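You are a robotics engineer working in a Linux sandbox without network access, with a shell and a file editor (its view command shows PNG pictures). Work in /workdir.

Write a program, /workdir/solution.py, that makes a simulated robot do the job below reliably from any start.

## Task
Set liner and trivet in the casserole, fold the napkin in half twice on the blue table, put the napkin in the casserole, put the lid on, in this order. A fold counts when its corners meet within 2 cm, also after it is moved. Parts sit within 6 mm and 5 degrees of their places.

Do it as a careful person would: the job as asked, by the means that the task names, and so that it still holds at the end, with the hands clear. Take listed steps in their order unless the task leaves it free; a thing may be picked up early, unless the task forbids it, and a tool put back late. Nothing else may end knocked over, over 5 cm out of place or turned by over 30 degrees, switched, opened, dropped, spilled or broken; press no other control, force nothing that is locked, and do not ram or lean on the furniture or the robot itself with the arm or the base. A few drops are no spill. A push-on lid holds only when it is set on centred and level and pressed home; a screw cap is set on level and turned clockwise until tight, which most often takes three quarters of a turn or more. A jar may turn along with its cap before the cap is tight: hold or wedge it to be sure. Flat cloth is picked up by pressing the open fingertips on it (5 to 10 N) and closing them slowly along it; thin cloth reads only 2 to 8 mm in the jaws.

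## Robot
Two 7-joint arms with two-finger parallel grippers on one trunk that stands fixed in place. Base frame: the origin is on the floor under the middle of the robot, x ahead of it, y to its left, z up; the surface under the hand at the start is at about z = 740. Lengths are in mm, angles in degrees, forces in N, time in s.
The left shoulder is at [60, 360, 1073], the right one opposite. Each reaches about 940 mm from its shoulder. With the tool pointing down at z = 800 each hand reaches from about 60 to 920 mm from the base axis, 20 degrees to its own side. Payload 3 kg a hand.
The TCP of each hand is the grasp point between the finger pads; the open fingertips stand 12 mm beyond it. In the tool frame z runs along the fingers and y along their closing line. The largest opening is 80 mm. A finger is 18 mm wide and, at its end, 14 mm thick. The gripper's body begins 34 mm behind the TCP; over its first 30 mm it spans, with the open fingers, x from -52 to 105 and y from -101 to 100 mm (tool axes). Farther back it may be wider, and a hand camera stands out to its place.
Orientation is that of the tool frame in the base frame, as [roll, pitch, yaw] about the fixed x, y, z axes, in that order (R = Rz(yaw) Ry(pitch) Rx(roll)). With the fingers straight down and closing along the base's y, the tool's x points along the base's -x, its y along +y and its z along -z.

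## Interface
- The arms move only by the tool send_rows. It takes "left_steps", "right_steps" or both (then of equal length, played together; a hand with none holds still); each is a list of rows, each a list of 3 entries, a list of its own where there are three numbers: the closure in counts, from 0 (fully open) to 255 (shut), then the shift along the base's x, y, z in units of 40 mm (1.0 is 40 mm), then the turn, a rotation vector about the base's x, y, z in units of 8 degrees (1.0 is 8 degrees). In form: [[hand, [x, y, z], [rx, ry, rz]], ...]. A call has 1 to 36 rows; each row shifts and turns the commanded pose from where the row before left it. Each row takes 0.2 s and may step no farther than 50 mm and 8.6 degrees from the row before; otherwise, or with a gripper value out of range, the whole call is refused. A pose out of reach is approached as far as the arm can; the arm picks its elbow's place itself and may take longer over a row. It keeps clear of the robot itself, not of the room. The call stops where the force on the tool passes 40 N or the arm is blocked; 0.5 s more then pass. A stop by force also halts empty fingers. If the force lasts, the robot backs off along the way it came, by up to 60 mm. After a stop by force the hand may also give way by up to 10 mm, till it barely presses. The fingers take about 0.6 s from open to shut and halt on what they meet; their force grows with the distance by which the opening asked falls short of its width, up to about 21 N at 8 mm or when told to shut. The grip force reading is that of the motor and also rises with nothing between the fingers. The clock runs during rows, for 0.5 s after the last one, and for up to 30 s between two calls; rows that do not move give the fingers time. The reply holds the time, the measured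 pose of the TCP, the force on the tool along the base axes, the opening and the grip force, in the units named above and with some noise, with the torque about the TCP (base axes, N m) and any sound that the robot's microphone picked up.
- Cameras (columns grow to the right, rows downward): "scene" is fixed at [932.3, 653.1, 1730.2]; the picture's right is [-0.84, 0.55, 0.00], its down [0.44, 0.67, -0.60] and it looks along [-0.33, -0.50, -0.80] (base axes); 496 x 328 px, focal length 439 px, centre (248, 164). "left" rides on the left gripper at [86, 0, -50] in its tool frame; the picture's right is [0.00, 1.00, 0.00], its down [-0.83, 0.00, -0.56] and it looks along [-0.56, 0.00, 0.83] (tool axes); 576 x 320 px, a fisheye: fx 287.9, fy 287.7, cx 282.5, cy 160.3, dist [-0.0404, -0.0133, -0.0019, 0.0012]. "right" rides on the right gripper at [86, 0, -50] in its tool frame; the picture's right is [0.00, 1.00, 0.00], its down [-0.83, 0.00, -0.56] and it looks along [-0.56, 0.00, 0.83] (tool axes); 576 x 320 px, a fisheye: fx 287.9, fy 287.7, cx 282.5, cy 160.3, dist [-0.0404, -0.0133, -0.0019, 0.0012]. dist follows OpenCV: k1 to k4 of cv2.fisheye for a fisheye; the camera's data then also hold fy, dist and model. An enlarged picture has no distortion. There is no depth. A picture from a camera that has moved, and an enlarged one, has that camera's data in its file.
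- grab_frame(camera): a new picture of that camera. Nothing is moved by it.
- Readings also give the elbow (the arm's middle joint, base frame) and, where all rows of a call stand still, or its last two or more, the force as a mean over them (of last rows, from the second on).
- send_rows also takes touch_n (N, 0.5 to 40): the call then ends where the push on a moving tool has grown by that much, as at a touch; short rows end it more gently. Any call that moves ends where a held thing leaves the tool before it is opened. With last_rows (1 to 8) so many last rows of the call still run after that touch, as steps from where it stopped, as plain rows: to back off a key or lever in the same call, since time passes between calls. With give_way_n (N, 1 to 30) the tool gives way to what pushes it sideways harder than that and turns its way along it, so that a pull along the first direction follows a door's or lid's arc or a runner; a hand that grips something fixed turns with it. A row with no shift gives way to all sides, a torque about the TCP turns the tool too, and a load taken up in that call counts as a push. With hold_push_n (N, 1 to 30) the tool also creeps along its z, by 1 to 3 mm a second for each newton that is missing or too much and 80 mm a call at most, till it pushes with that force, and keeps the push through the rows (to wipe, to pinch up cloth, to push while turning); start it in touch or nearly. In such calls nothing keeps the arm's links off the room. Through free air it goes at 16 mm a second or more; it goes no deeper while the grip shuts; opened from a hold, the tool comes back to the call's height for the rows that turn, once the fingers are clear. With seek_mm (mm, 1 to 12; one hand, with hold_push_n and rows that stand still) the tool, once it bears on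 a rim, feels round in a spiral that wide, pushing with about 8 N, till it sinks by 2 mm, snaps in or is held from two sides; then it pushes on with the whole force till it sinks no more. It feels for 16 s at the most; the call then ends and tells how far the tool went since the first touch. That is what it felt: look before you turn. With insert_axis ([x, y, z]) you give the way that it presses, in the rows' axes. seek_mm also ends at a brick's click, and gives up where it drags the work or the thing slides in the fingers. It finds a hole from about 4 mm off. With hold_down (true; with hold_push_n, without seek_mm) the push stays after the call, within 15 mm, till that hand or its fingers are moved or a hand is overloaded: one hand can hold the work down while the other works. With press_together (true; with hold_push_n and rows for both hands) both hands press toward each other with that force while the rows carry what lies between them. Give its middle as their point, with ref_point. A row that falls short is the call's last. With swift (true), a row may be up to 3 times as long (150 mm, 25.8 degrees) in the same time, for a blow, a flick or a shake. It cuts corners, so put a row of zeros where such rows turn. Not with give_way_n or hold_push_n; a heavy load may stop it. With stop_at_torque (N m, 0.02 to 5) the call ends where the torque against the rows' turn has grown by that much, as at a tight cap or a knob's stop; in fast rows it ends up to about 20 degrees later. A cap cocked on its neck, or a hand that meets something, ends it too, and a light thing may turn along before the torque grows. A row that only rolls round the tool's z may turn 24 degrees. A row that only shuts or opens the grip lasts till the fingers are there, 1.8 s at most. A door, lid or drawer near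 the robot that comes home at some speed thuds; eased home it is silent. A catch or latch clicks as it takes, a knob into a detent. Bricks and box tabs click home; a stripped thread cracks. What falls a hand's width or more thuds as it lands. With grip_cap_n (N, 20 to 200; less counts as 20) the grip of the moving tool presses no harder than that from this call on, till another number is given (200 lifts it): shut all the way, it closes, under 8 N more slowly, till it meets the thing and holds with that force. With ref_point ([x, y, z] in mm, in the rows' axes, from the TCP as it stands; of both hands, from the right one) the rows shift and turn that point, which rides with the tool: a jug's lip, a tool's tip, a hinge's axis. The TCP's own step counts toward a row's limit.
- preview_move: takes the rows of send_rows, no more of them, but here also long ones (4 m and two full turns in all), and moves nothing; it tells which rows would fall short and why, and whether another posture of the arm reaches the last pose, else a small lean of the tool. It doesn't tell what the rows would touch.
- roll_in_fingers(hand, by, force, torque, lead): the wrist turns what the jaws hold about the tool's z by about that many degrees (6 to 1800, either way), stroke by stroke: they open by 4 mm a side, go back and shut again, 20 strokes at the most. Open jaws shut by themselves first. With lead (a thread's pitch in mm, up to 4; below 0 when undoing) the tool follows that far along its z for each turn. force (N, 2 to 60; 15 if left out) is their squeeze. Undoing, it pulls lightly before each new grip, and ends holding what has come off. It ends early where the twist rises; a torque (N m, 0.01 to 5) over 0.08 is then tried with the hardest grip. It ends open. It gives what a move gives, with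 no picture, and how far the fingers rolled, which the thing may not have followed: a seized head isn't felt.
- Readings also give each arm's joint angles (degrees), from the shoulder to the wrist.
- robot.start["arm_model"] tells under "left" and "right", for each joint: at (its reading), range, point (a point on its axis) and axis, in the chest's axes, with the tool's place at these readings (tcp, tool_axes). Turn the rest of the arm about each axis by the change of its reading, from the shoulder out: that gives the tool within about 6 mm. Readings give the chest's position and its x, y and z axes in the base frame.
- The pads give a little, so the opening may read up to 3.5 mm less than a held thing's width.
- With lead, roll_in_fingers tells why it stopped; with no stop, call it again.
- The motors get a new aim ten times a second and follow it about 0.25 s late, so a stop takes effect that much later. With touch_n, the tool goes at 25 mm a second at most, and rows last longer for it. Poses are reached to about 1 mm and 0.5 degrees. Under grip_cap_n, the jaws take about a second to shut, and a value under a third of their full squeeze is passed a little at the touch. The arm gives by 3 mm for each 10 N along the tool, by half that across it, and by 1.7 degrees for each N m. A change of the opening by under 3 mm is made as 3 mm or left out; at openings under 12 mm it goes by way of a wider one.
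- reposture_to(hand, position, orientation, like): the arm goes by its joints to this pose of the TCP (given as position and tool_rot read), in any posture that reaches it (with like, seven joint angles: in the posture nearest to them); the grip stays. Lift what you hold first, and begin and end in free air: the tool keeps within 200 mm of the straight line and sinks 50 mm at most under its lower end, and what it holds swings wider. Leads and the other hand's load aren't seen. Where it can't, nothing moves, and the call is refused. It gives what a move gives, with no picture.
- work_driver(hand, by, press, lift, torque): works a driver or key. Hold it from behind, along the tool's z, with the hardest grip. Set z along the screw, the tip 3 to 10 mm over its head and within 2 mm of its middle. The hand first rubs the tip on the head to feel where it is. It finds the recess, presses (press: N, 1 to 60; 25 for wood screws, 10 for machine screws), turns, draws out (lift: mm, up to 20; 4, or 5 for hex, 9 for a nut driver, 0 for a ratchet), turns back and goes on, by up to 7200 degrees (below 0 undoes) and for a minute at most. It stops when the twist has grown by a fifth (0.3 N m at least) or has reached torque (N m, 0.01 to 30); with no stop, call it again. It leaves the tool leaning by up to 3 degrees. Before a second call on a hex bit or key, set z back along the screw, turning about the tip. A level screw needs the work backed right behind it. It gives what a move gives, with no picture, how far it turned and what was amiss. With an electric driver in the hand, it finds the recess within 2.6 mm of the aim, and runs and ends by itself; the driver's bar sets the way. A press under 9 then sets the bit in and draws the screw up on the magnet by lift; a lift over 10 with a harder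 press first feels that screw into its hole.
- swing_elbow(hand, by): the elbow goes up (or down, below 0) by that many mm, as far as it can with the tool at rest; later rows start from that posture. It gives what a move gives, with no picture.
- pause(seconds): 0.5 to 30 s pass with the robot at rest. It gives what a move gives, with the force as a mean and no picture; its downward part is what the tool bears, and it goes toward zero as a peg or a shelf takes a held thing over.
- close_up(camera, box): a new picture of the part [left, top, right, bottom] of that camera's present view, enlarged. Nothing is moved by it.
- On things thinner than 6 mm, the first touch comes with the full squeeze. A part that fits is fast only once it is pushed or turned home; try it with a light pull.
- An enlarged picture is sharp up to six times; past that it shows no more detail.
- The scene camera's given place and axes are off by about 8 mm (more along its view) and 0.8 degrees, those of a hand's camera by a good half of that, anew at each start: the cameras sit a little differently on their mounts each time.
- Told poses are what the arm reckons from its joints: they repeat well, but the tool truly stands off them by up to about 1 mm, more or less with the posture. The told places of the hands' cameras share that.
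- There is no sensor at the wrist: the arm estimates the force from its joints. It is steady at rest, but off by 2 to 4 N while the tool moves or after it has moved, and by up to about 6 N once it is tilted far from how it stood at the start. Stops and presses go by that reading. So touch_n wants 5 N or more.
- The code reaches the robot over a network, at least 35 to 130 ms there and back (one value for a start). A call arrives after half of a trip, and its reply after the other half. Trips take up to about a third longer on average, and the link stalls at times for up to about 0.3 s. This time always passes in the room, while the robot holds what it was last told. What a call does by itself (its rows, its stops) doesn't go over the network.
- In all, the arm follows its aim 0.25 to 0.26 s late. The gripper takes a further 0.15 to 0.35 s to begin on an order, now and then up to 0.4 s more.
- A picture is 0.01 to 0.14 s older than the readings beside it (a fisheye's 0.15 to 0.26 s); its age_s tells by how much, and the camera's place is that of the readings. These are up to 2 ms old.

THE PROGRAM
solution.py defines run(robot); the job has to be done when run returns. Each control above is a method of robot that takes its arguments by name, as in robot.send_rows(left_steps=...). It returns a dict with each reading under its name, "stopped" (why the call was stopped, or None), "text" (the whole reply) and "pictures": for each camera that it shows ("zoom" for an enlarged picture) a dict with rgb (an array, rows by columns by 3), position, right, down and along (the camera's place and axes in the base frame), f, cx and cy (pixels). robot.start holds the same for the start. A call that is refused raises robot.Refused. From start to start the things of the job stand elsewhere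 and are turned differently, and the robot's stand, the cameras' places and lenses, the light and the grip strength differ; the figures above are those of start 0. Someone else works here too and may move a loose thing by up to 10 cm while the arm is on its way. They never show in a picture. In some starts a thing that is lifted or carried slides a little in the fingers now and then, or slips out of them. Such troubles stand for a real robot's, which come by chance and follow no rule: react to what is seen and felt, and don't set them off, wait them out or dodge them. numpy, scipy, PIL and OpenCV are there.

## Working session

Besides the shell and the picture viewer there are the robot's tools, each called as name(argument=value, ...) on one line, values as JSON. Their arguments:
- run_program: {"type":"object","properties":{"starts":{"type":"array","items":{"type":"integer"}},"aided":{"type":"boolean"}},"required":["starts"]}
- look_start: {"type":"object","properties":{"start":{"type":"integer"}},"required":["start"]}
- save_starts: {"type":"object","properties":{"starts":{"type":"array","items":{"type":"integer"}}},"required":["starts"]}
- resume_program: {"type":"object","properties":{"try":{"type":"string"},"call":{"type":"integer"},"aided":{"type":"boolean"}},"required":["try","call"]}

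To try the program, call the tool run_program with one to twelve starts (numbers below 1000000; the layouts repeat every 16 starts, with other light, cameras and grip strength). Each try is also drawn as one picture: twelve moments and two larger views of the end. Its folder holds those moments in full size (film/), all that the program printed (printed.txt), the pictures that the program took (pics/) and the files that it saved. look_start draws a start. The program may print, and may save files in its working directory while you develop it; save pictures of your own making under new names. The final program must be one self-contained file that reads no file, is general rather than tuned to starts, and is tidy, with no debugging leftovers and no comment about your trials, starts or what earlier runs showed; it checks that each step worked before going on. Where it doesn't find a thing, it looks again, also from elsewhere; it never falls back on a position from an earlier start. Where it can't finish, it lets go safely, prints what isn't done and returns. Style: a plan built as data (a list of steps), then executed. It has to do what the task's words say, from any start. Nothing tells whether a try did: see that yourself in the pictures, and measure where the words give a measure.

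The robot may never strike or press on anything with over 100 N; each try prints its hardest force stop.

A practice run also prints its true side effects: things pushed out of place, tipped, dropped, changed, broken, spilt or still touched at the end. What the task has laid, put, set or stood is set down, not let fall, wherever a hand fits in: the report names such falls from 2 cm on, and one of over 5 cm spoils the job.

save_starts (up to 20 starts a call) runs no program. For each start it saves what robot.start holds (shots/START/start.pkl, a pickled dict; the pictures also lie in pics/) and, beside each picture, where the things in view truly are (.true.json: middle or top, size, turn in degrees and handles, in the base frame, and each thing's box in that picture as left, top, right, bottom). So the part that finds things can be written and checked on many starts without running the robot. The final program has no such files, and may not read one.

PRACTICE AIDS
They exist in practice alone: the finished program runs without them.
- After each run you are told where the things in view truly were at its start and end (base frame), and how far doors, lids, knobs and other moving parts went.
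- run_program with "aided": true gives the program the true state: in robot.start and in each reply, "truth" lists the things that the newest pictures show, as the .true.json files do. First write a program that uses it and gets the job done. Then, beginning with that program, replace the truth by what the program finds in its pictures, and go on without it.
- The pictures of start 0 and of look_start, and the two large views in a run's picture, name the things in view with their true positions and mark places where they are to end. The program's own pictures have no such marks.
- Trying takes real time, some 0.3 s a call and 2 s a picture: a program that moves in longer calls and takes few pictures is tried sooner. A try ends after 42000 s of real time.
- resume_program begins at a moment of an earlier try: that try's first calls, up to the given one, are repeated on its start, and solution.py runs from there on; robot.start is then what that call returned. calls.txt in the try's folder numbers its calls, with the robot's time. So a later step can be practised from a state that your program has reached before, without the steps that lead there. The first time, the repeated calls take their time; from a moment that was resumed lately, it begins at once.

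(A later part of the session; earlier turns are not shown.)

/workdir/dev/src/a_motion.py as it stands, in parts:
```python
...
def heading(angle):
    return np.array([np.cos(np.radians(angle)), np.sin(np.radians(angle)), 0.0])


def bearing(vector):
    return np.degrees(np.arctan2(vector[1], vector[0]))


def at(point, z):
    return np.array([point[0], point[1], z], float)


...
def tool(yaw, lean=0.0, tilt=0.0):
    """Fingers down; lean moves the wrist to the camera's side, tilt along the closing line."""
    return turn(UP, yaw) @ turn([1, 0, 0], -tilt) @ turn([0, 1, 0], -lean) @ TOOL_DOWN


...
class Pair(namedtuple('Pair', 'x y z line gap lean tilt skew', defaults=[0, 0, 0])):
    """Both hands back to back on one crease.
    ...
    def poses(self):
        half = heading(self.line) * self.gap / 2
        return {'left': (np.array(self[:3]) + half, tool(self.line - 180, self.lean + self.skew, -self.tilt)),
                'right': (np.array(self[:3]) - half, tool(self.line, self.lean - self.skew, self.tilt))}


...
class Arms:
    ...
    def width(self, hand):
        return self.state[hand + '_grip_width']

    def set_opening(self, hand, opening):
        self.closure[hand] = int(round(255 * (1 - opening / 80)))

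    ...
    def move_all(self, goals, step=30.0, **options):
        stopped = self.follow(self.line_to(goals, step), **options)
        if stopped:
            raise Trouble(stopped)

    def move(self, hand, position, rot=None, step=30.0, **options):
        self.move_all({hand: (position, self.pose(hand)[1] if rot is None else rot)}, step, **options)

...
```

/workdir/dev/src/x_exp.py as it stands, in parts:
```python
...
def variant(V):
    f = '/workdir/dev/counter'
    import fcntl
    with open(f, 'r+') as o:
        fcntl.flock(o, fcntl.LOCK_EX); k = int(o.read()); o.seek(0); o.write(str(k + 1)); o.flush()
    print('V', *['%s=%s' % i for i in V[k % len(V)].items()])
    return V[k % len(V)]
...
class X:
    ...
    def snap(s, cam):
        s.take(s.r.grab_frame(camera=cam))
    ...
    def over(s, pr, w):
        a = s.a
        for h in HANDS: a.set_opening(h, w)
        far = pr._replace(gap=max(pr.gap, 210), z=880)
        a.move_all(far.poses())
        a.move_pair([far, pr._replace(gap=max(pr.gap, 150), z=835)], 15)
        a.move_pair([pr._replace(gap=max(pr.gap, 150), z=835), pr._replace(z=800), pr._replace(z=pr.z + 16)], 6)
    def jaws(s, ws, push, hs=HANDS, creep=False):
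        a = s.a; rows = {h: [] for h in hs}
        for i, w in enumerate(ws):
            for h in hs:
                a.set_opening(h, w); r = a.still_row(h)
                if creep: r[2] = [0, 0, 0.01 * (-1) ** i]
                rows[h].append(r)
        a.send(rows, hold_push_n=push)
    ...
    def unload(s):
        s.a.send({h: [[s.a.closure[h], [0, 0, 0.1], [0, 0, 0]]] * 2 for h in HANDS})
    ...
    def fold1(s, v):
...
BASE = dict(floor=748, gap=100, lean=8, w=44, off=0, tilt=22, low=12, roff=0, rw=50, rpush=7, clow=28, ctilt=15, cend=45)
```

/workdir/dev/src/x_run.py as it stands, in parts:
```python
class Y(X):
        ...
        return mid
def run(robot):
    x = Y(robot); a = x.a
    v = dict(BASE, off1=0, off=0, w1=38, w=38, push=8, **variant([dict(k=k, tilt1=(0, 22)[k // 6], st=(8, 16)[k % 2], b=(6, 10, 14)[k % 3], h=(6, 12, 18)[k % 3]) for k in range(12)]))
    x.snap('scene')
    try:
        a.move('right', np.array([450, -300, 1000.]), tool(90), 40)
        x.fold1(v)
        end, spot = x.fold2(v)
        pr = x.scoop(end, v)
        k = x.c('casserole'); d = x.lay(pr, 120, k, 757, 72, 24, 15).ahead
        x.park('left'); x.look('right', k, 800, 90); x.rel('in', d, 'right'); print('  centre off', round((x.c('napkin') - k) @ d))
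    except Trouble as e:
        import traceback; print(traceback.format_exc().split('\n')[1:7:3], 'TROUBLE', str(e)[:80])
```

View /workdir/dev/m.png

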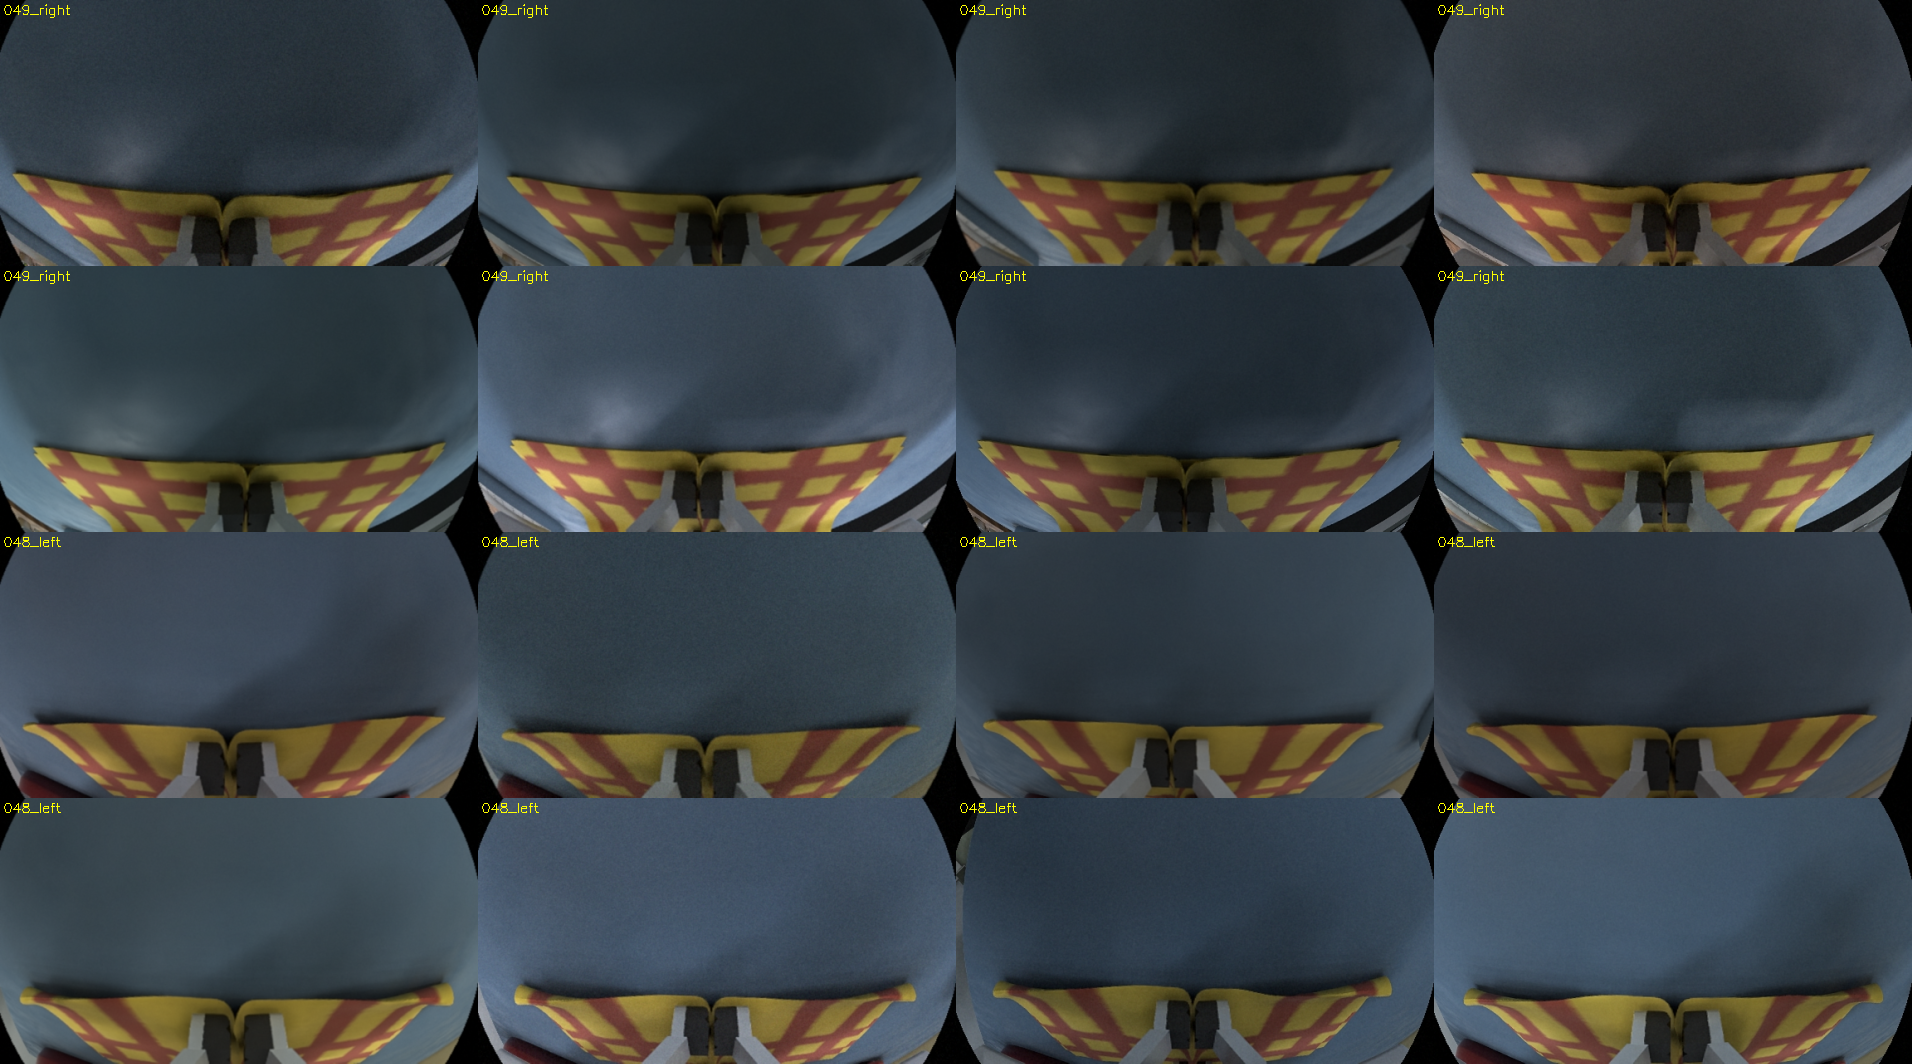

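```bash
cd /workdir/dev/src; cp x_run.py x_run25.py; python3 - <<'E'
r=open('x_run.py').read()
i=r.index('def run(robot)'); head=r[:i]
tail='''def run(robot):
    x = Y(robot); a = x.a
    v = dict(BASE, off1=0, w1=38, tilt1=22, **variant([dict(k=k) for k in range(12)]))
    x.snap('scene')
    try:
        a.move('right', np.array([450, -300, 1000.]), tool(90), 40)
        x.fold1(v)
        P = [('sim', 38, 38, 14), ('seq', 38, 28, 8), ('sim', 45, 45, 11), ('seq', 38, 32, 13), ('sim', 32, 32, 11), ('seq', 44, 36, 10)]
        for n in range(6):
            mode, wl, wr, push = P[(v['k'] + n) % 6]
            C = x.C(); e = at(C[3] + C[0] - C[2] - C[1], 0); e /= np.linalg.norm(e); line = bearing(e) + 90
            c = at(C.mean(0), 0) + heading(line) * 64
            pr = Pair(c[0], c[1], 755, line, 100, 8, 0)
            if n == 0: x.over(pr, wl)
            a.set_opening('left', wl); a.set_opening('right', wr)
            a.move_all(pr._replace(z=775).poses(), 4); a.move_all(pr._replace(z=761).poses(), 4)
            g = lambda: ((x.C() - C) @ e * [-1, 1, 1, -1]).round().astype(int)[[2, 1, 0, 3]]
            close = lambda w: [*np.arange(w - 4, 12, -4), 0, 0, 0]
            if mode == 'sim':
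                x.jaws([wl] * 8, push); x.jaws(close(wl), push); mid = ''
            else:
                x.jaws([wl] * 8, push, ['left']); x.jaws(close(wl), push, ['left']); x.snap('right'); mid = g()
                x.jaws([wr] * 8, push, ['right']); x.jaws(close(wr), push, ['right'])
            x.snap('right'); print('P', mode, wl, wr, push, mid, g(), a.width('left'), a.width('right'), end=' ')
            x.jaws([*np.arange(14, 68, 6)], 8)
            x.unload(); a.move_all(pr._replace(z=785).poses(), 6); x.snap('right'); C = x.C()
            print('lat', (np.array([C[2] - C[1], C[3] - C[0]]) @ e).round().astype(int))
    except Trouble as e:
        import traceback; print(traceback.format_exc().split('\\n')[1:7:3], 'TROUBLE', str(e)[:80])
'''
open('x_run.py','w').write(head+tail)
E
cat a_motion.py x_exp.py x_run.py > /workdir/solution.py; echo 0 > ../counter; python3 -m py_compile /workdir/solution.py
```

```text
(no output)
```

run_program(starts=[8,9,12,14,24,25,28,30,40,41,44,46], aided=true)

```text
start 8: the program ran to its end; ended at 193 s after 96 calls; force stops 0; side effects: none; picture: runs/026_start8/film.png
truly, at the start (base frame, mm): casserole middle [494.0, -245.0, 768.0], turned -91.0 degrees; steel liner middle [493.0, -565.0, 767.0], turned -121.0 degrees; steel trivet middle [643.0, 386.0, 750.0], turned 94.0 degrees; napkin middle [482.0, 34.0, 741.0], its own corners [[349.0, 157.0, 741.0], [363.0, -101.0, 742.0], [615.0, -90.0, 743.0], [607.0, 168.0, 742.0]], 100% lying open; blue table top [700.0, -100.0, 740.0], turned -90.0 degrees; casserole top [494.0, -245.0, 756.0], turned -91.0 degrees; casserole lid middle [822.0, 41.0, 763.0], turned 1.0 degrees
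truly, at the end (base frame, mm): casserole middle [494.0, -245.0, 768.0], turned -91.0 degrees; steel liner middle [493.0, -565.0, 767.0], turned -121.0 degrees; steel trivet middle [643.0, 386.0, 750.0], turned 94.0 degrees; napkin middle [499.0, 70.0, 741.0], its own corners [[640.0, 93.0, 741.0], [427.0, -52.0, 741.0], [430.0, -53.0, 743.0], [637.0, 90.0, 743.0]], 51% lying open; blue table top [700.0, -100.0, 740.0], turned -90.0 degrees; casserole lid middle [822.0, 41.0, 763.0], turned 1.0 degrees
V k=6
 pinched 1.9 1.9 [ 14.  15. -11. -14.] ERR1 al [-6. -6.] lat [-1. -1.] top 13.0
P sim 38 38 14  [21 14  4 15] 2.4 1.9 lat [4 2]
P seq 38 28 8 [ 1  2 -1  1] [15  9  5 13] 4.6 1.9 lat [3 1]
P sim 45 45 11  [20 19 13 22] 3.7 4.8 lat [ 4 -4]
P seq 38 32 13 [0 1 1 1] [16 15  8 11] 4.8 2.0 lat [ 1 -4]
P sim 32 32 11  [17 17 13 12] 2.4 1.9 lat [ 0 -3]
P seq 44 36 10 [2 2 0 1] [19 14  3 14] 2.2 1.9 lat [ 2 -4]

start 9: the program ran to its end; ended at 202 s after 96 calls; force stops 0; side effects: none; picture: runs/026_start9/film.png
truly, at the start (base frame, mm): casserole middle [550.0, -176.0, 768.0], turned 177.0 degrees; steel liner middle [523.0, -487.0, 767.0], turned -179.0 degrees; steel trivet middle [671.0, 473.0, 750.0], turned 165.0 degrees; napkin middle [570.0, 138.0, 741.0], its own corners [[434.0, 258.0, 741.0], [455.0, 0.0, 743.0], [706.0, 17.0, 743.0], [692.0, 275.0, 742.0]], 100% lying open; blue table top [750.0, 0.0, 740.0], turned -90.0 degrees; casserole top [550.0, -176.0, 756.0], turned 177.0 degrees; casserole lid middle [912.0, -101.0, 763.0], turned 67.0 degrees
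truly, at the end (base frame, mm): casserole middle [550.0, -176.0, 768.0], turned 177.0 degrees; steel liner middle [523.0, -487.0, 767.0], turned -179.0 degrees; steel trivet middle [671.0, 473.0, 750.0], turned 165.0 degrees; napkin middle [552.0, 132.0, 741.0], its own corners [[690.0, 168.0, 741.0], [492.0, 4.0, 741.0], [493.0, 3.0, 743.0], [688.0, 163.0, 742.0]], 51% lying open; blue table top [750.0, 0.0, 740.0], turned -90.0 degrees; casserole top [550.0, -176.0, 756.0], turned 177.0 degrees; casserole lid middle [912.0, -101.0, 763.0], turned 67.0 degrees
V k=1
 pinched 1.9 1.9 [ 14.  14. -13. -13.] ERR1 al [-1. -6.] lat [-1. -2.] top 14.0
P seq 38 28 8 [1 2 0 1] [16 11  5 11] 2.4 1.9 lat [ 1 -3]
P sim 45 45 11  [18 19 17 21] 4.1 4.3 lat [-1 -5]
P seq 38 32 13 [2 3 2 2] [19 19  7 11] 4.3 5.4 lat [-1 -4]
P sim 32 32 11  [18 18 11 12] 2.4 1.9 lat [-1 -3]
P seq 44 36 10 [ 3  4 -1 -1] [20 17 10 13] 2.2 1.9 lat [-1 -5]
P sim 38 38 14  [19 18 13 13] 4.6 4.3 lat [ 0 -5]

start 12: the program ran to its end; ended at 184 s after 96 calls; force stops 0; side effects: none; picture: runs/026_start12/film.png
truly, at the start (base frame, mm): casserole middle [582.0, -53.0, 768.0], turned -93.0 degrees; steel liner middle [595.0, -346.0, 767.0], turned -103.0 degrees; steel trivet middle [665.0, 528.0, 750.0], turned 135.0 degrees; napkin middle [494.0, 243.0, 741.0], its own corners [[365.0, 370.0, 741.0], [371.0, 112.0, 742.0], [623.0, 115.0, 743.0], [623.0, 373.0, 742.0]], 100% lying open; blue table top [700.0, 100.0, 740.0], turned -90.0 degrees; casserole top [582.0, -53.0, 756.0], turned -93.0 degrees; casserole lid middle [894.0, 166.0, 763.0], turned 124.0 degrees
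truly, at the end (base frame, mm): casserole middle [582.0, -53.0, 768.0], turned -93.0 degrees; steel liner middle [595.0, -346.0, 767.0], turned -103.0 degrees; steel trivet middle [665.0, 528.0, 750.0], turned 135.0 degrees; napkin middle [492.0, 232.0, 741.0], its own corners [[628.0, 271.0, 741.0], [434.0, 102.0, 741.0], [440.0, 101.0, 742.0], [627.0, 269.0, 743.0]], 52% lying open; blue table top [700.0, 100.0, 740.0], turned -90.0 degrees; casserole top [582.0, -53.0, 756.0], turned -93.0 degrees; casserole lid middle [894.0, 166.0, 763.0], turned 124.0 degrees
V k=9
 pinched 1.7 1.7 [ 13.  14. -12. -14.] ERR1 al [-1. -4.] lat [-1. -1.] top 12.0
P seq 38 32 13 [2 2 1 1] [18 18  5 14] 2.2 2.0 lat [ 0 -1]
P sim 32 32 11  [16  9  4 13] 2.2 2.0 lat [ 1 -1]
P seq 44 36 10 [4 3 0 2] [23 17  8 15] 2.2 2.0 lat [-1 -5]
P sim 38 38 14  [18 20 13 13] 4.8 5.3 lat [-1 -4]
P seq 38 28 8 [1 3 0 1] [14 11  3 12] 4.2 2.0 lat [ 3 -2]
P sim 45 45 11  [24 22 15 17] 3.1 3.1 lat [ 4 -2]

start 14: the program ran to its end; ended at 204 s after 96 calls; force stops 0; side effects: none; picture: runs/026_start14/film.png
truly, at the start (base frame, mm): casserole middle [563.0, -42.0, 768.0], turned -86.0 degrees; steel liner middle [593.0, -367.0, 767.0], turned 60.0 degrees; steel trivet middle [511.0, 587.0, 750.0], turned 79.0 degrees; napkin middle [545.0, 233.0, 741.0], its own corners [[408.0, 352.0, 741.0], [431.0, 94.0, 742.0], [682.0, 113.0, 743.0], [666.0, 371.0, 742.0]], 100% lying open; blue table top [750.0, 100.0, 740.0], turned -90.0 degrees; casserole top [563.0, -42.0, 756.0], turned -86.0 degrees; casserole lid middle [882.0, 107.0, 763.0], turned -92.0 degrees
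truly, at the end (base frame, mm): casserole middle [563.0, -42.0, 768.0], turned -86.0 degrees; steel liner middle [593.0, -367.0, 767.0], turned 60.0 degrees; steel trivet middle [511.0, 587.0, 750.0], turned 79.0 degrees; napkin middle [508.0, 226.0, 741.0], its own corners [[646.0, 262.0, 741.0], [447.0, 98.0, 741.0], [455.0, 98.0, 742.0], [645.0, 260.0, 743.0]], 52% lying open; blue table top [750.0, 100.0, 740.0], turned -90.0 degrees; casserole top [563.0, -42.0, 756.0], turned -86.0 degrees; casserole lid middle [882.0, 107.0, 763.0], turned -92.0 degrees
V k=4
 pinched 1.9 1.9 [ 15.  14. -12. -13.] ERR1 al [-1. -4.] lat [-1. -1.] top 12.0
P sim 32 32 11  [18 11  4 12] 2.4 2.0 lat [4 4]
P seq 44 36 10 [ 4  3 -2  1] [22 20  9 14] 2.4 7.0 lat [5 4]
P sim 38 38 14  [19 20 11 16] 4.2 4.8 lat [5 2]
P seq 38 28 8 [1 2 2 2] [17 15  4 12] 4.1 1.9 lat [5 1]
P sim 45 45 11  [21 20 13 13] 4.8 6.8 lat [5 3]
P seq 38 32 13 [3 4 1 2] [24 19  3 13] 2.4 2.0 lat [ 6 -2]

start 24: the program ran to its end; ended at 203 s after 96 calls; force stops 0; side effects: none; picture: runs/026_start24/film.png
truly, at the start (base frame, mm): casserole middle [494.0, -245.0, 768.0], turned -91.0 degrees; steel liner middle [493.0, -565.0, 767.0], turned -121.0 degrees; steel trivet middle [643.0, 386.0, 750.0], turned 94.0 degrees; napkin middle [482.0, 34.0, 741.0], its own corners [[349.0, 157.0, 741.0], [363.0, -101.0, 742.0], [615.0, -90.0, 743.0], [607.0, 168.0, 742.0]], 100% lying open; blue table top [700.0, -100.0, 740.0], turned -90.0 degrees; casserole top [494.0, -245.0, 756.0], turned -91.0 degrees; casserole lid middle [822.0, 41.0, 763.0], turned 1.0 degrees
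truly, at the end (base frame, mm): casserole middle [494.0, -245.0, 768.0], turned -91.0 degrees; steel liner middle [493.0, -565.0, 767.0], turned -121.0 degrees; steel trivet middle [643.0, 386.0, 750.0], turned 94.0 degrees; napkin middle [498.0, 73.0, 741.0], its own corners [[635.0, 110.0, 741.0], [440.0, -55.0, 741.0], [439.0, -57.0, 743.0], [633.0, 106.0, 743.0]], 51% lying open; blue table top [700.0, -100.0, 740.0], turned -90.0 degrees; casserole top [494.0, -245.0, 756.0], turned -91.0 degrees; casserole lid middle [822.0, 41.0, 763.0], turned 1.0 degrees
V k=7
 pinched 1.8 1.8 [ 13.  15. -11. -15.] ERR1 al [-4. -6.] lat [-3. -2.] top 13.0
P seq 38 28 8 [2 1 1 1] [16 10  5 12] 2.2 2.0 lat [-1 -2]
P sim 45 45 11  [18 19 16 23] 4.8 4.5 lat [-2 -7]
P seq 38 32 13 [2 3 2 0] [18 10  5  9] 2.2 6.8 lat [-3 -6]
P sim 32 32 11  [17 17 10 11] 2.5 2.0 lat [-2 -3]
P seq 44 36 10 [3 3 0 1] [18 16  6 13] 2.2 2.0 lat [-3 -5]
P sim 38 38 14  [19 18  9 14] 2.2 6.2 lat [-2 -4]

start 25: the program ran to its end; ended at 179 s after 96 calls; force stops 0; side effects: none; picture: runs/026_start25/film.png
truly, at the start (base frame, mm): casserole middle [550.0, -176.0, 768.0], turned 177.0 degrees; steel liner middle [523.0, -487.0, 767.0], turned -179.0 degrees; steel trivet middle [671.0, 474.0, 750.0], turned 165.0 degrees; napkin middle [570.0, 138.0, 741.0], its own corners [[434.0, 258.0, 741.0], [455.0, 0.0, 743.0], [706.0, 17.0, 743.0], [692.0, 275.0, 742.0]], 100% lying open; blue table top [750.0, 0.0, 740.0], turned -90.0 degrees; casserole top [550.0, -176.0, 756.0], turned 177.0 degrees; casserole lid middle [912.0, -101.0, 763.0], turned 67.0 degrees
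truly, at the end (base frame, mm): casserole middle [550.0, -176.0, 768.0], turned 177.0 degrees; steel liner middle [523.0, -487.0, 767.0], turned -179.0 degrees; steel trivet middle [671.0, 474.0, 750.0], turned 165.0 degrees; napkin middle [550.0, 121.0, 741.0], its own corners [[689.0, 148.0, 741.0], [481.0, -3.0, 741.0], [484.0, -4.0, 744.0], [687.0, 146.0, 743.0]], 51% lying open; blue table top [750.0, 0.0, 740.0], turned -90.0 degrees; casserole top [550.0, -176.0, 756.0], turned 177.0 degrees; casserole lid middle [912.0, -101.0, 763.0], turned 67.0 degrees
V k=0
 pinched 1.8 1.8 [ 15.  15. -12. -14.] ERR1 al [-8. -4.] lat [1. 1.] top 11.0
P sim 38 38 14  [19 18 13 14] 5.9 6.1 lat [ 1 -1]
P seq 38 28 8 [1 1 2 1] [15 14 13 14] 2.3 3.2 lat [2 0]
P sim 45 45 11  [21 21 16 17] 5.1 3.2 lat [ 3 -1]
P seq 38 32 13 [ 3  3 -1  0] [18 18  5 10] 5.7 6.2 lat [ 2 -3]
P sim 32 32 11  [18 18 11 11] 2.3 2.2 lat [ 1 -3]
P seq 44 36 10 [2 2 0 0] [20 19 10 12] 2.5 5.9 lat [ 2 -3]

start 28: the program ran to its end; ended at 196 s after 96 calls; force stops 0; side effects: none; picture: runs/026_start28/film.png
truly, at the start (base frame, mm): casserole middle [582.0, -53.0, 768.0], turned -93.0 degrees; steel liner middle [595.0, -346.0, 767.0], turned -103.0 degrees; steel trivet middle [665.0, 528.0, 750.0], turned 135.0 degrees; napkin middle [494.0, 243.0, 741.0], its own corners [[365.0, 370.0, 741.0], [371.0, 111.0, 742.0], [623.0, 115.0, 743.0], [623.0, 373.0, 742.0]], 100% lying open; blue table top [700.0, 100.0, 740.0], turned -90.0 degrees; casserole top [582.0, -53.0, 756.0], turned -93.0 degrees; casserole lid middle [894.0, 166.0, 763.0], turned 124.0 degrees
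truly, at the end (base frame, mm): casserole middle [582.0, -53.0, 768.0], turned -93.0 degrees; steel liner middle [595.0, -346.0, 767.0], turned -103.0 degrees; steel trivet middle [665.0, 528.0, 750.0], turned 135.0 degrees; napkin middle [473.0, 222.0, 741.0], its own corners [[614.0, 247.0, 741.0], [402.0, 98.0, 741.0], [405.0, 99.0, 743.0], [608.0, 244.0, 743.0]], 51% lying open; blue table top [700.0, 100.0, 740.0], turned -90.0 degrees; casserole top [582.0, -53.0, 756.0], turned -93.0 degrees; casserole lid middle [894.0, 166.0, 763.0], turned 124.0 degrees
V k=2
 pinched 1.8 1.9 [ 14.  16. -10. -14.] ERR1 al [-3. -4.] lat [-1. -1.] top 12.0
P sim 45 45 11  [23 22 15 14] 2.5 3.8 lat [ 0 -1]
P seq 38 32 13 [2 2 2 3] [16 17  9 13] 4.6 6.8 lat [-1 -3]
P sim 32 32 11  [19 19 12 12] 2.5 2.4 lat [-1 -2]
P seq 44 36 10 [7 5 1 1] [22 20 11 28] 2.5 2.2 lat [ 1 -7]
P sim 38 38 14  [22 19 14 26] 7.0 2.4 lat [  3 -10]
P seq 38 28 8 [6 3 1 1] [19 16  3  3] 3.8 7.0 lat [ 3 -7]

start 30: the program ran to its end; ended at 198 s after 96 calls; force stops 0; side effects: none; picture: runs/026_start30/film.png
truly, at the start (base frame, mm): casserole middle [563.0, -42.0, 768.0], turned -86.0 degrees; steel liner middle [593.0, -367.0, 767.0], turned 60.0 degrees; steel trivet middle [511.0, 587.0, 750.0], turned 79.0 degrees; napkin middle [545.0, 233.0, 741.0], its own corners [[408.0, 352.0, 741.0], [431.0, 94.0, 742.0], [682.0, 113.0, 743.0], [666.0, 371.0, 742.0]], 100% lying open; blue table top [750.0, 100.0, 740.0], turned -90.0 degrees; casserole top [563.0, -42.0, 756.0], turned -86.0 degrees; casserole lid middle [882.0, 107.0, 763.0], turned -92.0 degrees
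truly, at the end (base frame, mm): casserole middle [563.0, -42.0, 768.0], turned -86.0 degrees; steel liner middle [593.0, -367.0, 767.0], turned 60.0 degrees; steel trivet middle [511.0, 587.0, 750.0], turned 79.0 degrees; napkin middle [510.0, 226.0, 741.0], its own corners [[647.0, 270.0, 741.0], [456.0, 96.0, 741.0], [460.0, 94.0, 743.0], [647.0, 270.0, 743.0]], 52% lying open; blue table top [750.0, 100.0, 740.0], turned -90.0 degrees; casserole top [563.0, -42.0, 756.0], turned -86.0 degrees; casserole lid middle [882.0, 107.0, 763.0], turned -92.0 degrees
V k=11
 pinched 1.7 1.7 [ 13.  14. -13. -13.] ERR1 al [-1. -6.] lat [-4. -4.] top 14.0
P seq 44 36 10 [3 2 1 1] [23 15  6 14] 2.2 2.0 lat [-1 -4]
P sim 38 38 14  [18 18 13 14] 2.2 5.3 lat [-1 -4]
P seq 38 28 8 [1 1 1 0] [15 11  3 11] 4.2 2.0 lat [1 1]
P sim 45 45 11  [17 18 17 19] 3.1 2.5 lat [2 1]
P seq 38 32 13 [2 2 1 2] [17 17 10 13] 4.8 5.0 lat [2 1]
P sim 32 32 11  [16  9  6 13] 2.5 2.0 lat [2 0]

start 40: the program ran to its end; ended at 196 s after 96 calls; force stops 0; side effects: none; picture: runs/026_start40/film.png
truly, at the start (base frame, mm): casserole middle [494.0, -245.0, 768.0], turned -91.0 degrees; steel liner middle [493.0, -565.0, 767.0], turned -121.0 degrees; steel trivet middle [643.0, 386.0, 750.0], turned 94.0 degrees; napkin middle [482.0, 34.0, 741.0], its own corners [[349.0, 157.0, 741.0], [363.0, -101.0, 742.0], [615.0, -90.0, 743.0], [607.0, 168.0, 742.0]], 100% lying open; blue table top [700.0, -100.0, 740.0], turned -90.0 degrees; casserole top [494.0, -245.0, 756.0], turned -91.0 degrees; casserole lid middle [822.0, 41.0, 763.0], turned 1.0 degrees
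truly, at the end (base frame, mm): casserole middle [494.0, -245.0, 768.0], turned -91.0 degrees; steel liner middle [493.0, -565.0, 767.0], turned -121.0 degrees; steel trivet middle [643.0, 386.0, 750.0], turned 94.0 degrees; napkin middle [496.0, 63.0, 741.0], its own corners [[630.0, 111.0, 741.0], [448.0, -69.0, 741.0], [453.0, -70.0, 743.0], [631.0, 113.0, 743.0]], 52% lying open; blue table top [700.0, -100.0, 740.0], turned -90.0 degrees; casserole top [494.0, -245.0, 756.0], turned -91.0 degrees; casserole lid middle [822.0, 41.0, 763.0], turned 1.0 degrees
V k=5
 pinched 1.9 1.9 [ 14.  14. -13. -15.] ERR1 al [-7. -4.] lat [0. 0.] top 12.0
P seq 44 36 10 [1 1 1 1] [20 19 15 16] 2.7 3.2 lat [ 0 -1]
P sim 38 38 14  [34 19 16 14] 5.7 3.5 lat [4 0]
P seq 38 28 8 [2 3 1 1] [16  8  4 11] 5.1 1.9 lat [3 0]
P sim 45 45 11  [27 20 14 13] 2.7 4.9 lat [6 1]
P seq 38 32 13 [ 2  3 -1 -1] [18 19  9  9] 4.3 6.5 lat [3 2]
P sim 32 32 11  [16 16 13 13] 5.7 2.4 lat [3 2]

start 41: the program ran to its end; ended at 195 s after 96 calls; force stops 0; side effects: none; picture: runs/026_start41/film.png
truly, at the start (base frame, mm): casserole middle [550.0, -176.0, 768.0], turned 177.0 degrees; steel liner middle [523.0, -487.0, 767.0], turned -179.0 degrees; steel trivet middle [671.0, 473.0, 750.0], turned 165.0 degrees; napkin middle [570.0, 138.0, 741.0], its own corners [[434.0, 258.0, 741.0], [455.0, 0.0, 743.0], [706.0, 17.0, 743.0], [692.0, 275.0, 742.0]], 100% lying open; blue table top [750.0, 0.0, 740.0], turned -90.0 degrees; casserole top [550.0, -176.0, 756.0], turned 177.0 degrees; casserole lid middle [912.0, -101.0, 763.0], turned 67.0 degrees
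truly, at the end (base frame, mm): casserole middle [550.0, -176.0, 768.0], turned 177.0 degrees; steel liner middle [523.0, -487.0, 767.0], turned -179.0 degrees; steel trivet middle [671.0, 473.0, 750.0], turned 165.0 degrees; napkin middle [551.0, 121.0, 741.0], its own corners [[687.0, 155.0, 741.0], [486.0, -5.0, 741.0], [491.0, -7.0, 743.0], [685.0, 151.0, 743.0]], 51% lying open; blue table top [750.0, 0.0, 740.0], turned -90.0 degrees; casserole top [550.0, -176.0, 756.0], turned 177.0 degrees; casserole lid middle [912.0, -101.0, 763.0], turned 67.0 degrees
V k=10
 pinched 1.7 1.7 [ 14.  15. -11. -14.] ERR1 al [-7. -4.] lat [0. 0.] top 13.0
P sim 32 32 11  [17 11  5 13] 2.2 1.9 lat [4 1]
P seq 44 36 10 [2 3 0 1] [18 16 11 16] 2.0 1.9 lat [2 0]
P sim 38 38 14  [26 21 13 13] 4.4 4.4 lat [2 1]
P seq 38 28 8 [4 4 0 1] [18 13  2 12] 4.8 1.9 lat [4 0]
P sim 45 45 11  [21 21 14 21] 3.1 4.8 lat [ 2 -4]
P seq 38 32 13 [2 1 1 1] [19 19  5 10] 2.0 1.9 lat [ 2 -4]

start 44: the program ran to its end; ended at 188 s after 96 calls; force stops 0; side effects: none; picture: runs/026_start44/film.png
truly, at the start (base frame, mm): casserole middle [582.0, -53.0, 768.0], turned -93.0 degrees; steel liner middle [595.0, -346.0, 767.0], turned -103.0 degrees; steel trivet middle [665.0, 528.0, 750.0], turned 135.0 degrees; napkin middle [494.0, 243.0, 741.0], its own corners [[365.0, 370.0, 741.0], [371.0, 111.0, 742.0], [623.0, 115.0, 743.0], [623.0, 373.0, 742.0]], 100% lying open; blue table top [700.0, 100.0, 740.0], turned -90.0 degrees; casserole top [582.0, -53.0, 756.0], turned -93.0 degrees; casserole lid middle [894.0, 166.0, 763.0], turned 124.0 degrees
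truly, at the end (base frame, mm): casserole middle [582.0, -53.0, 768.0], turned -93.0 degrees; steel liner middle [595.0, -346.0, 767.0], turned -103.0 degrees; steel trivet middle [665.0, 528.0, 750.0], turned 135.0 degrees; napkin middle [492.0, 239.0, 742.0], its own corners [[625.0, 289.0, 742.0], [442.0, 107.0, 741.0], [447.0, 106.0, 741.0], [625.0, 286.0, 743.0]], 50% lying open; blue table top [700.0, 100.0, 740.0], turned -90.0 degrees; casserole top [582.0, -53.0, 756.0], turned -93.0 degrees; casserole lid middle [894.0, 166.0, 763.0], turned 124.0 degrees
V k=8
 pinched 1.9 1.7 [ 19.  13. -12. -30.] ERR1 al [ -1. -10.] lat [-8. -8.] top 23.0
P sim 45 45 11  [19 18 16 16] 1.7 10.3 lat [-8 -8]
P seq 38 32 13 [3 1 1 1] [20 17  1 12] 4.0 2.1 lat [ -6 -10]
P sim 32 32 11  [13  9  6 10] 2.5 6.7 lat [-5 -7]
P seq 44 36 10 [3 2 4 3] [18 16 15 17] 2.7 9.1 lat [-4 -5]
P sim 38 38 14  [18 18 14 14] 2.5 6.5 lat [-4 -4]
P seq 38 28 8 [2 2 3 3] [17  7  6 14] 2.5 2.1 lat [ 3 -2]

start 46: the program ran to its end; ended at 189 s after 96 calls; force stops 0; side effects: none; picture: runs/026_start46/film.png
truly, at the start (base frame, mm): casserole middle [563.0, -42.0, 768.0], turned -86.0 degrees; steel liner middle [593.0, -367.0, 767.0], turned 60.0 degrees; steel trivet middle [511.0, 587.0, 750.0], turned 79.0 degrees; napkin middle [545.0, 233.0, 741.0], its own corners [[408.0, 352.0, 741.0], [431.0, 94.0, 742.0], [682.0, 113.0, 743.0], [666.0, 371.0, 742.0]], 100% lying open; blue table top [750.0, 100.0, 740.0], turned -90.0 degrees; casserole top [563.0, -42.0, 756.0], turned -86.0 degrees; casserole lid middle [882.0, 107.0, 763.0], turned -92.0 degrees
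truly, at the end (base frame, mm): casserole middle [563.0, -42.0, 768.0], turned -86.0 degrees; steel liner middle [593.0, -367.0, 767.0], turned 60.0 degrees; steel trivet middle [511.0, 587.0, 750.0], turned 79.0 degrees; napkin middle [509.0, 229.0, 741.0], its own corners [[649.0, 254.0, 741.0], [440.0, 106.0, 741.0], [444.0, 105.0, 743.0], [647.0, 253.0, 743.0]], 51% lying open; blue table top [750.0, 100.0, 740.0], turned -90.0 degrees; casserole top [563.0, -42.0, 756.0], turned -86.0 degrees; casserole lid middle [882.0, 107.0, 763.0], turned -92.0 degrees
V k=3
 pinched 1.8 1.8 [ 14.  14. -11. -13.] ERR1 al [-1. -6.] lat [-1. -1.] top 12.0
P seq 38 32 13 [1 1 0 0] [20 19  8 13] 4.5 2.0 lat [-2 -3]
P sim 32 32 11  [17 16  7 13] 2.5 2.0 lat [-1 -4]
P seq 44 36 10 [3 2 0 0] [18 15  9 14] 6.0 6.0 lat [-2 -5]
P sim 38 38 14  [20 20 13 13] 4.8 6.2 lat [-3 -4]
P seq 38 28 8 [1 1 2 1] [15  9  5 13] 2.8 2.0 lat [4 1]
P sim 45 45 11  [18 19 11 16] 3.2 2.0 lat [ 3 -2]
```

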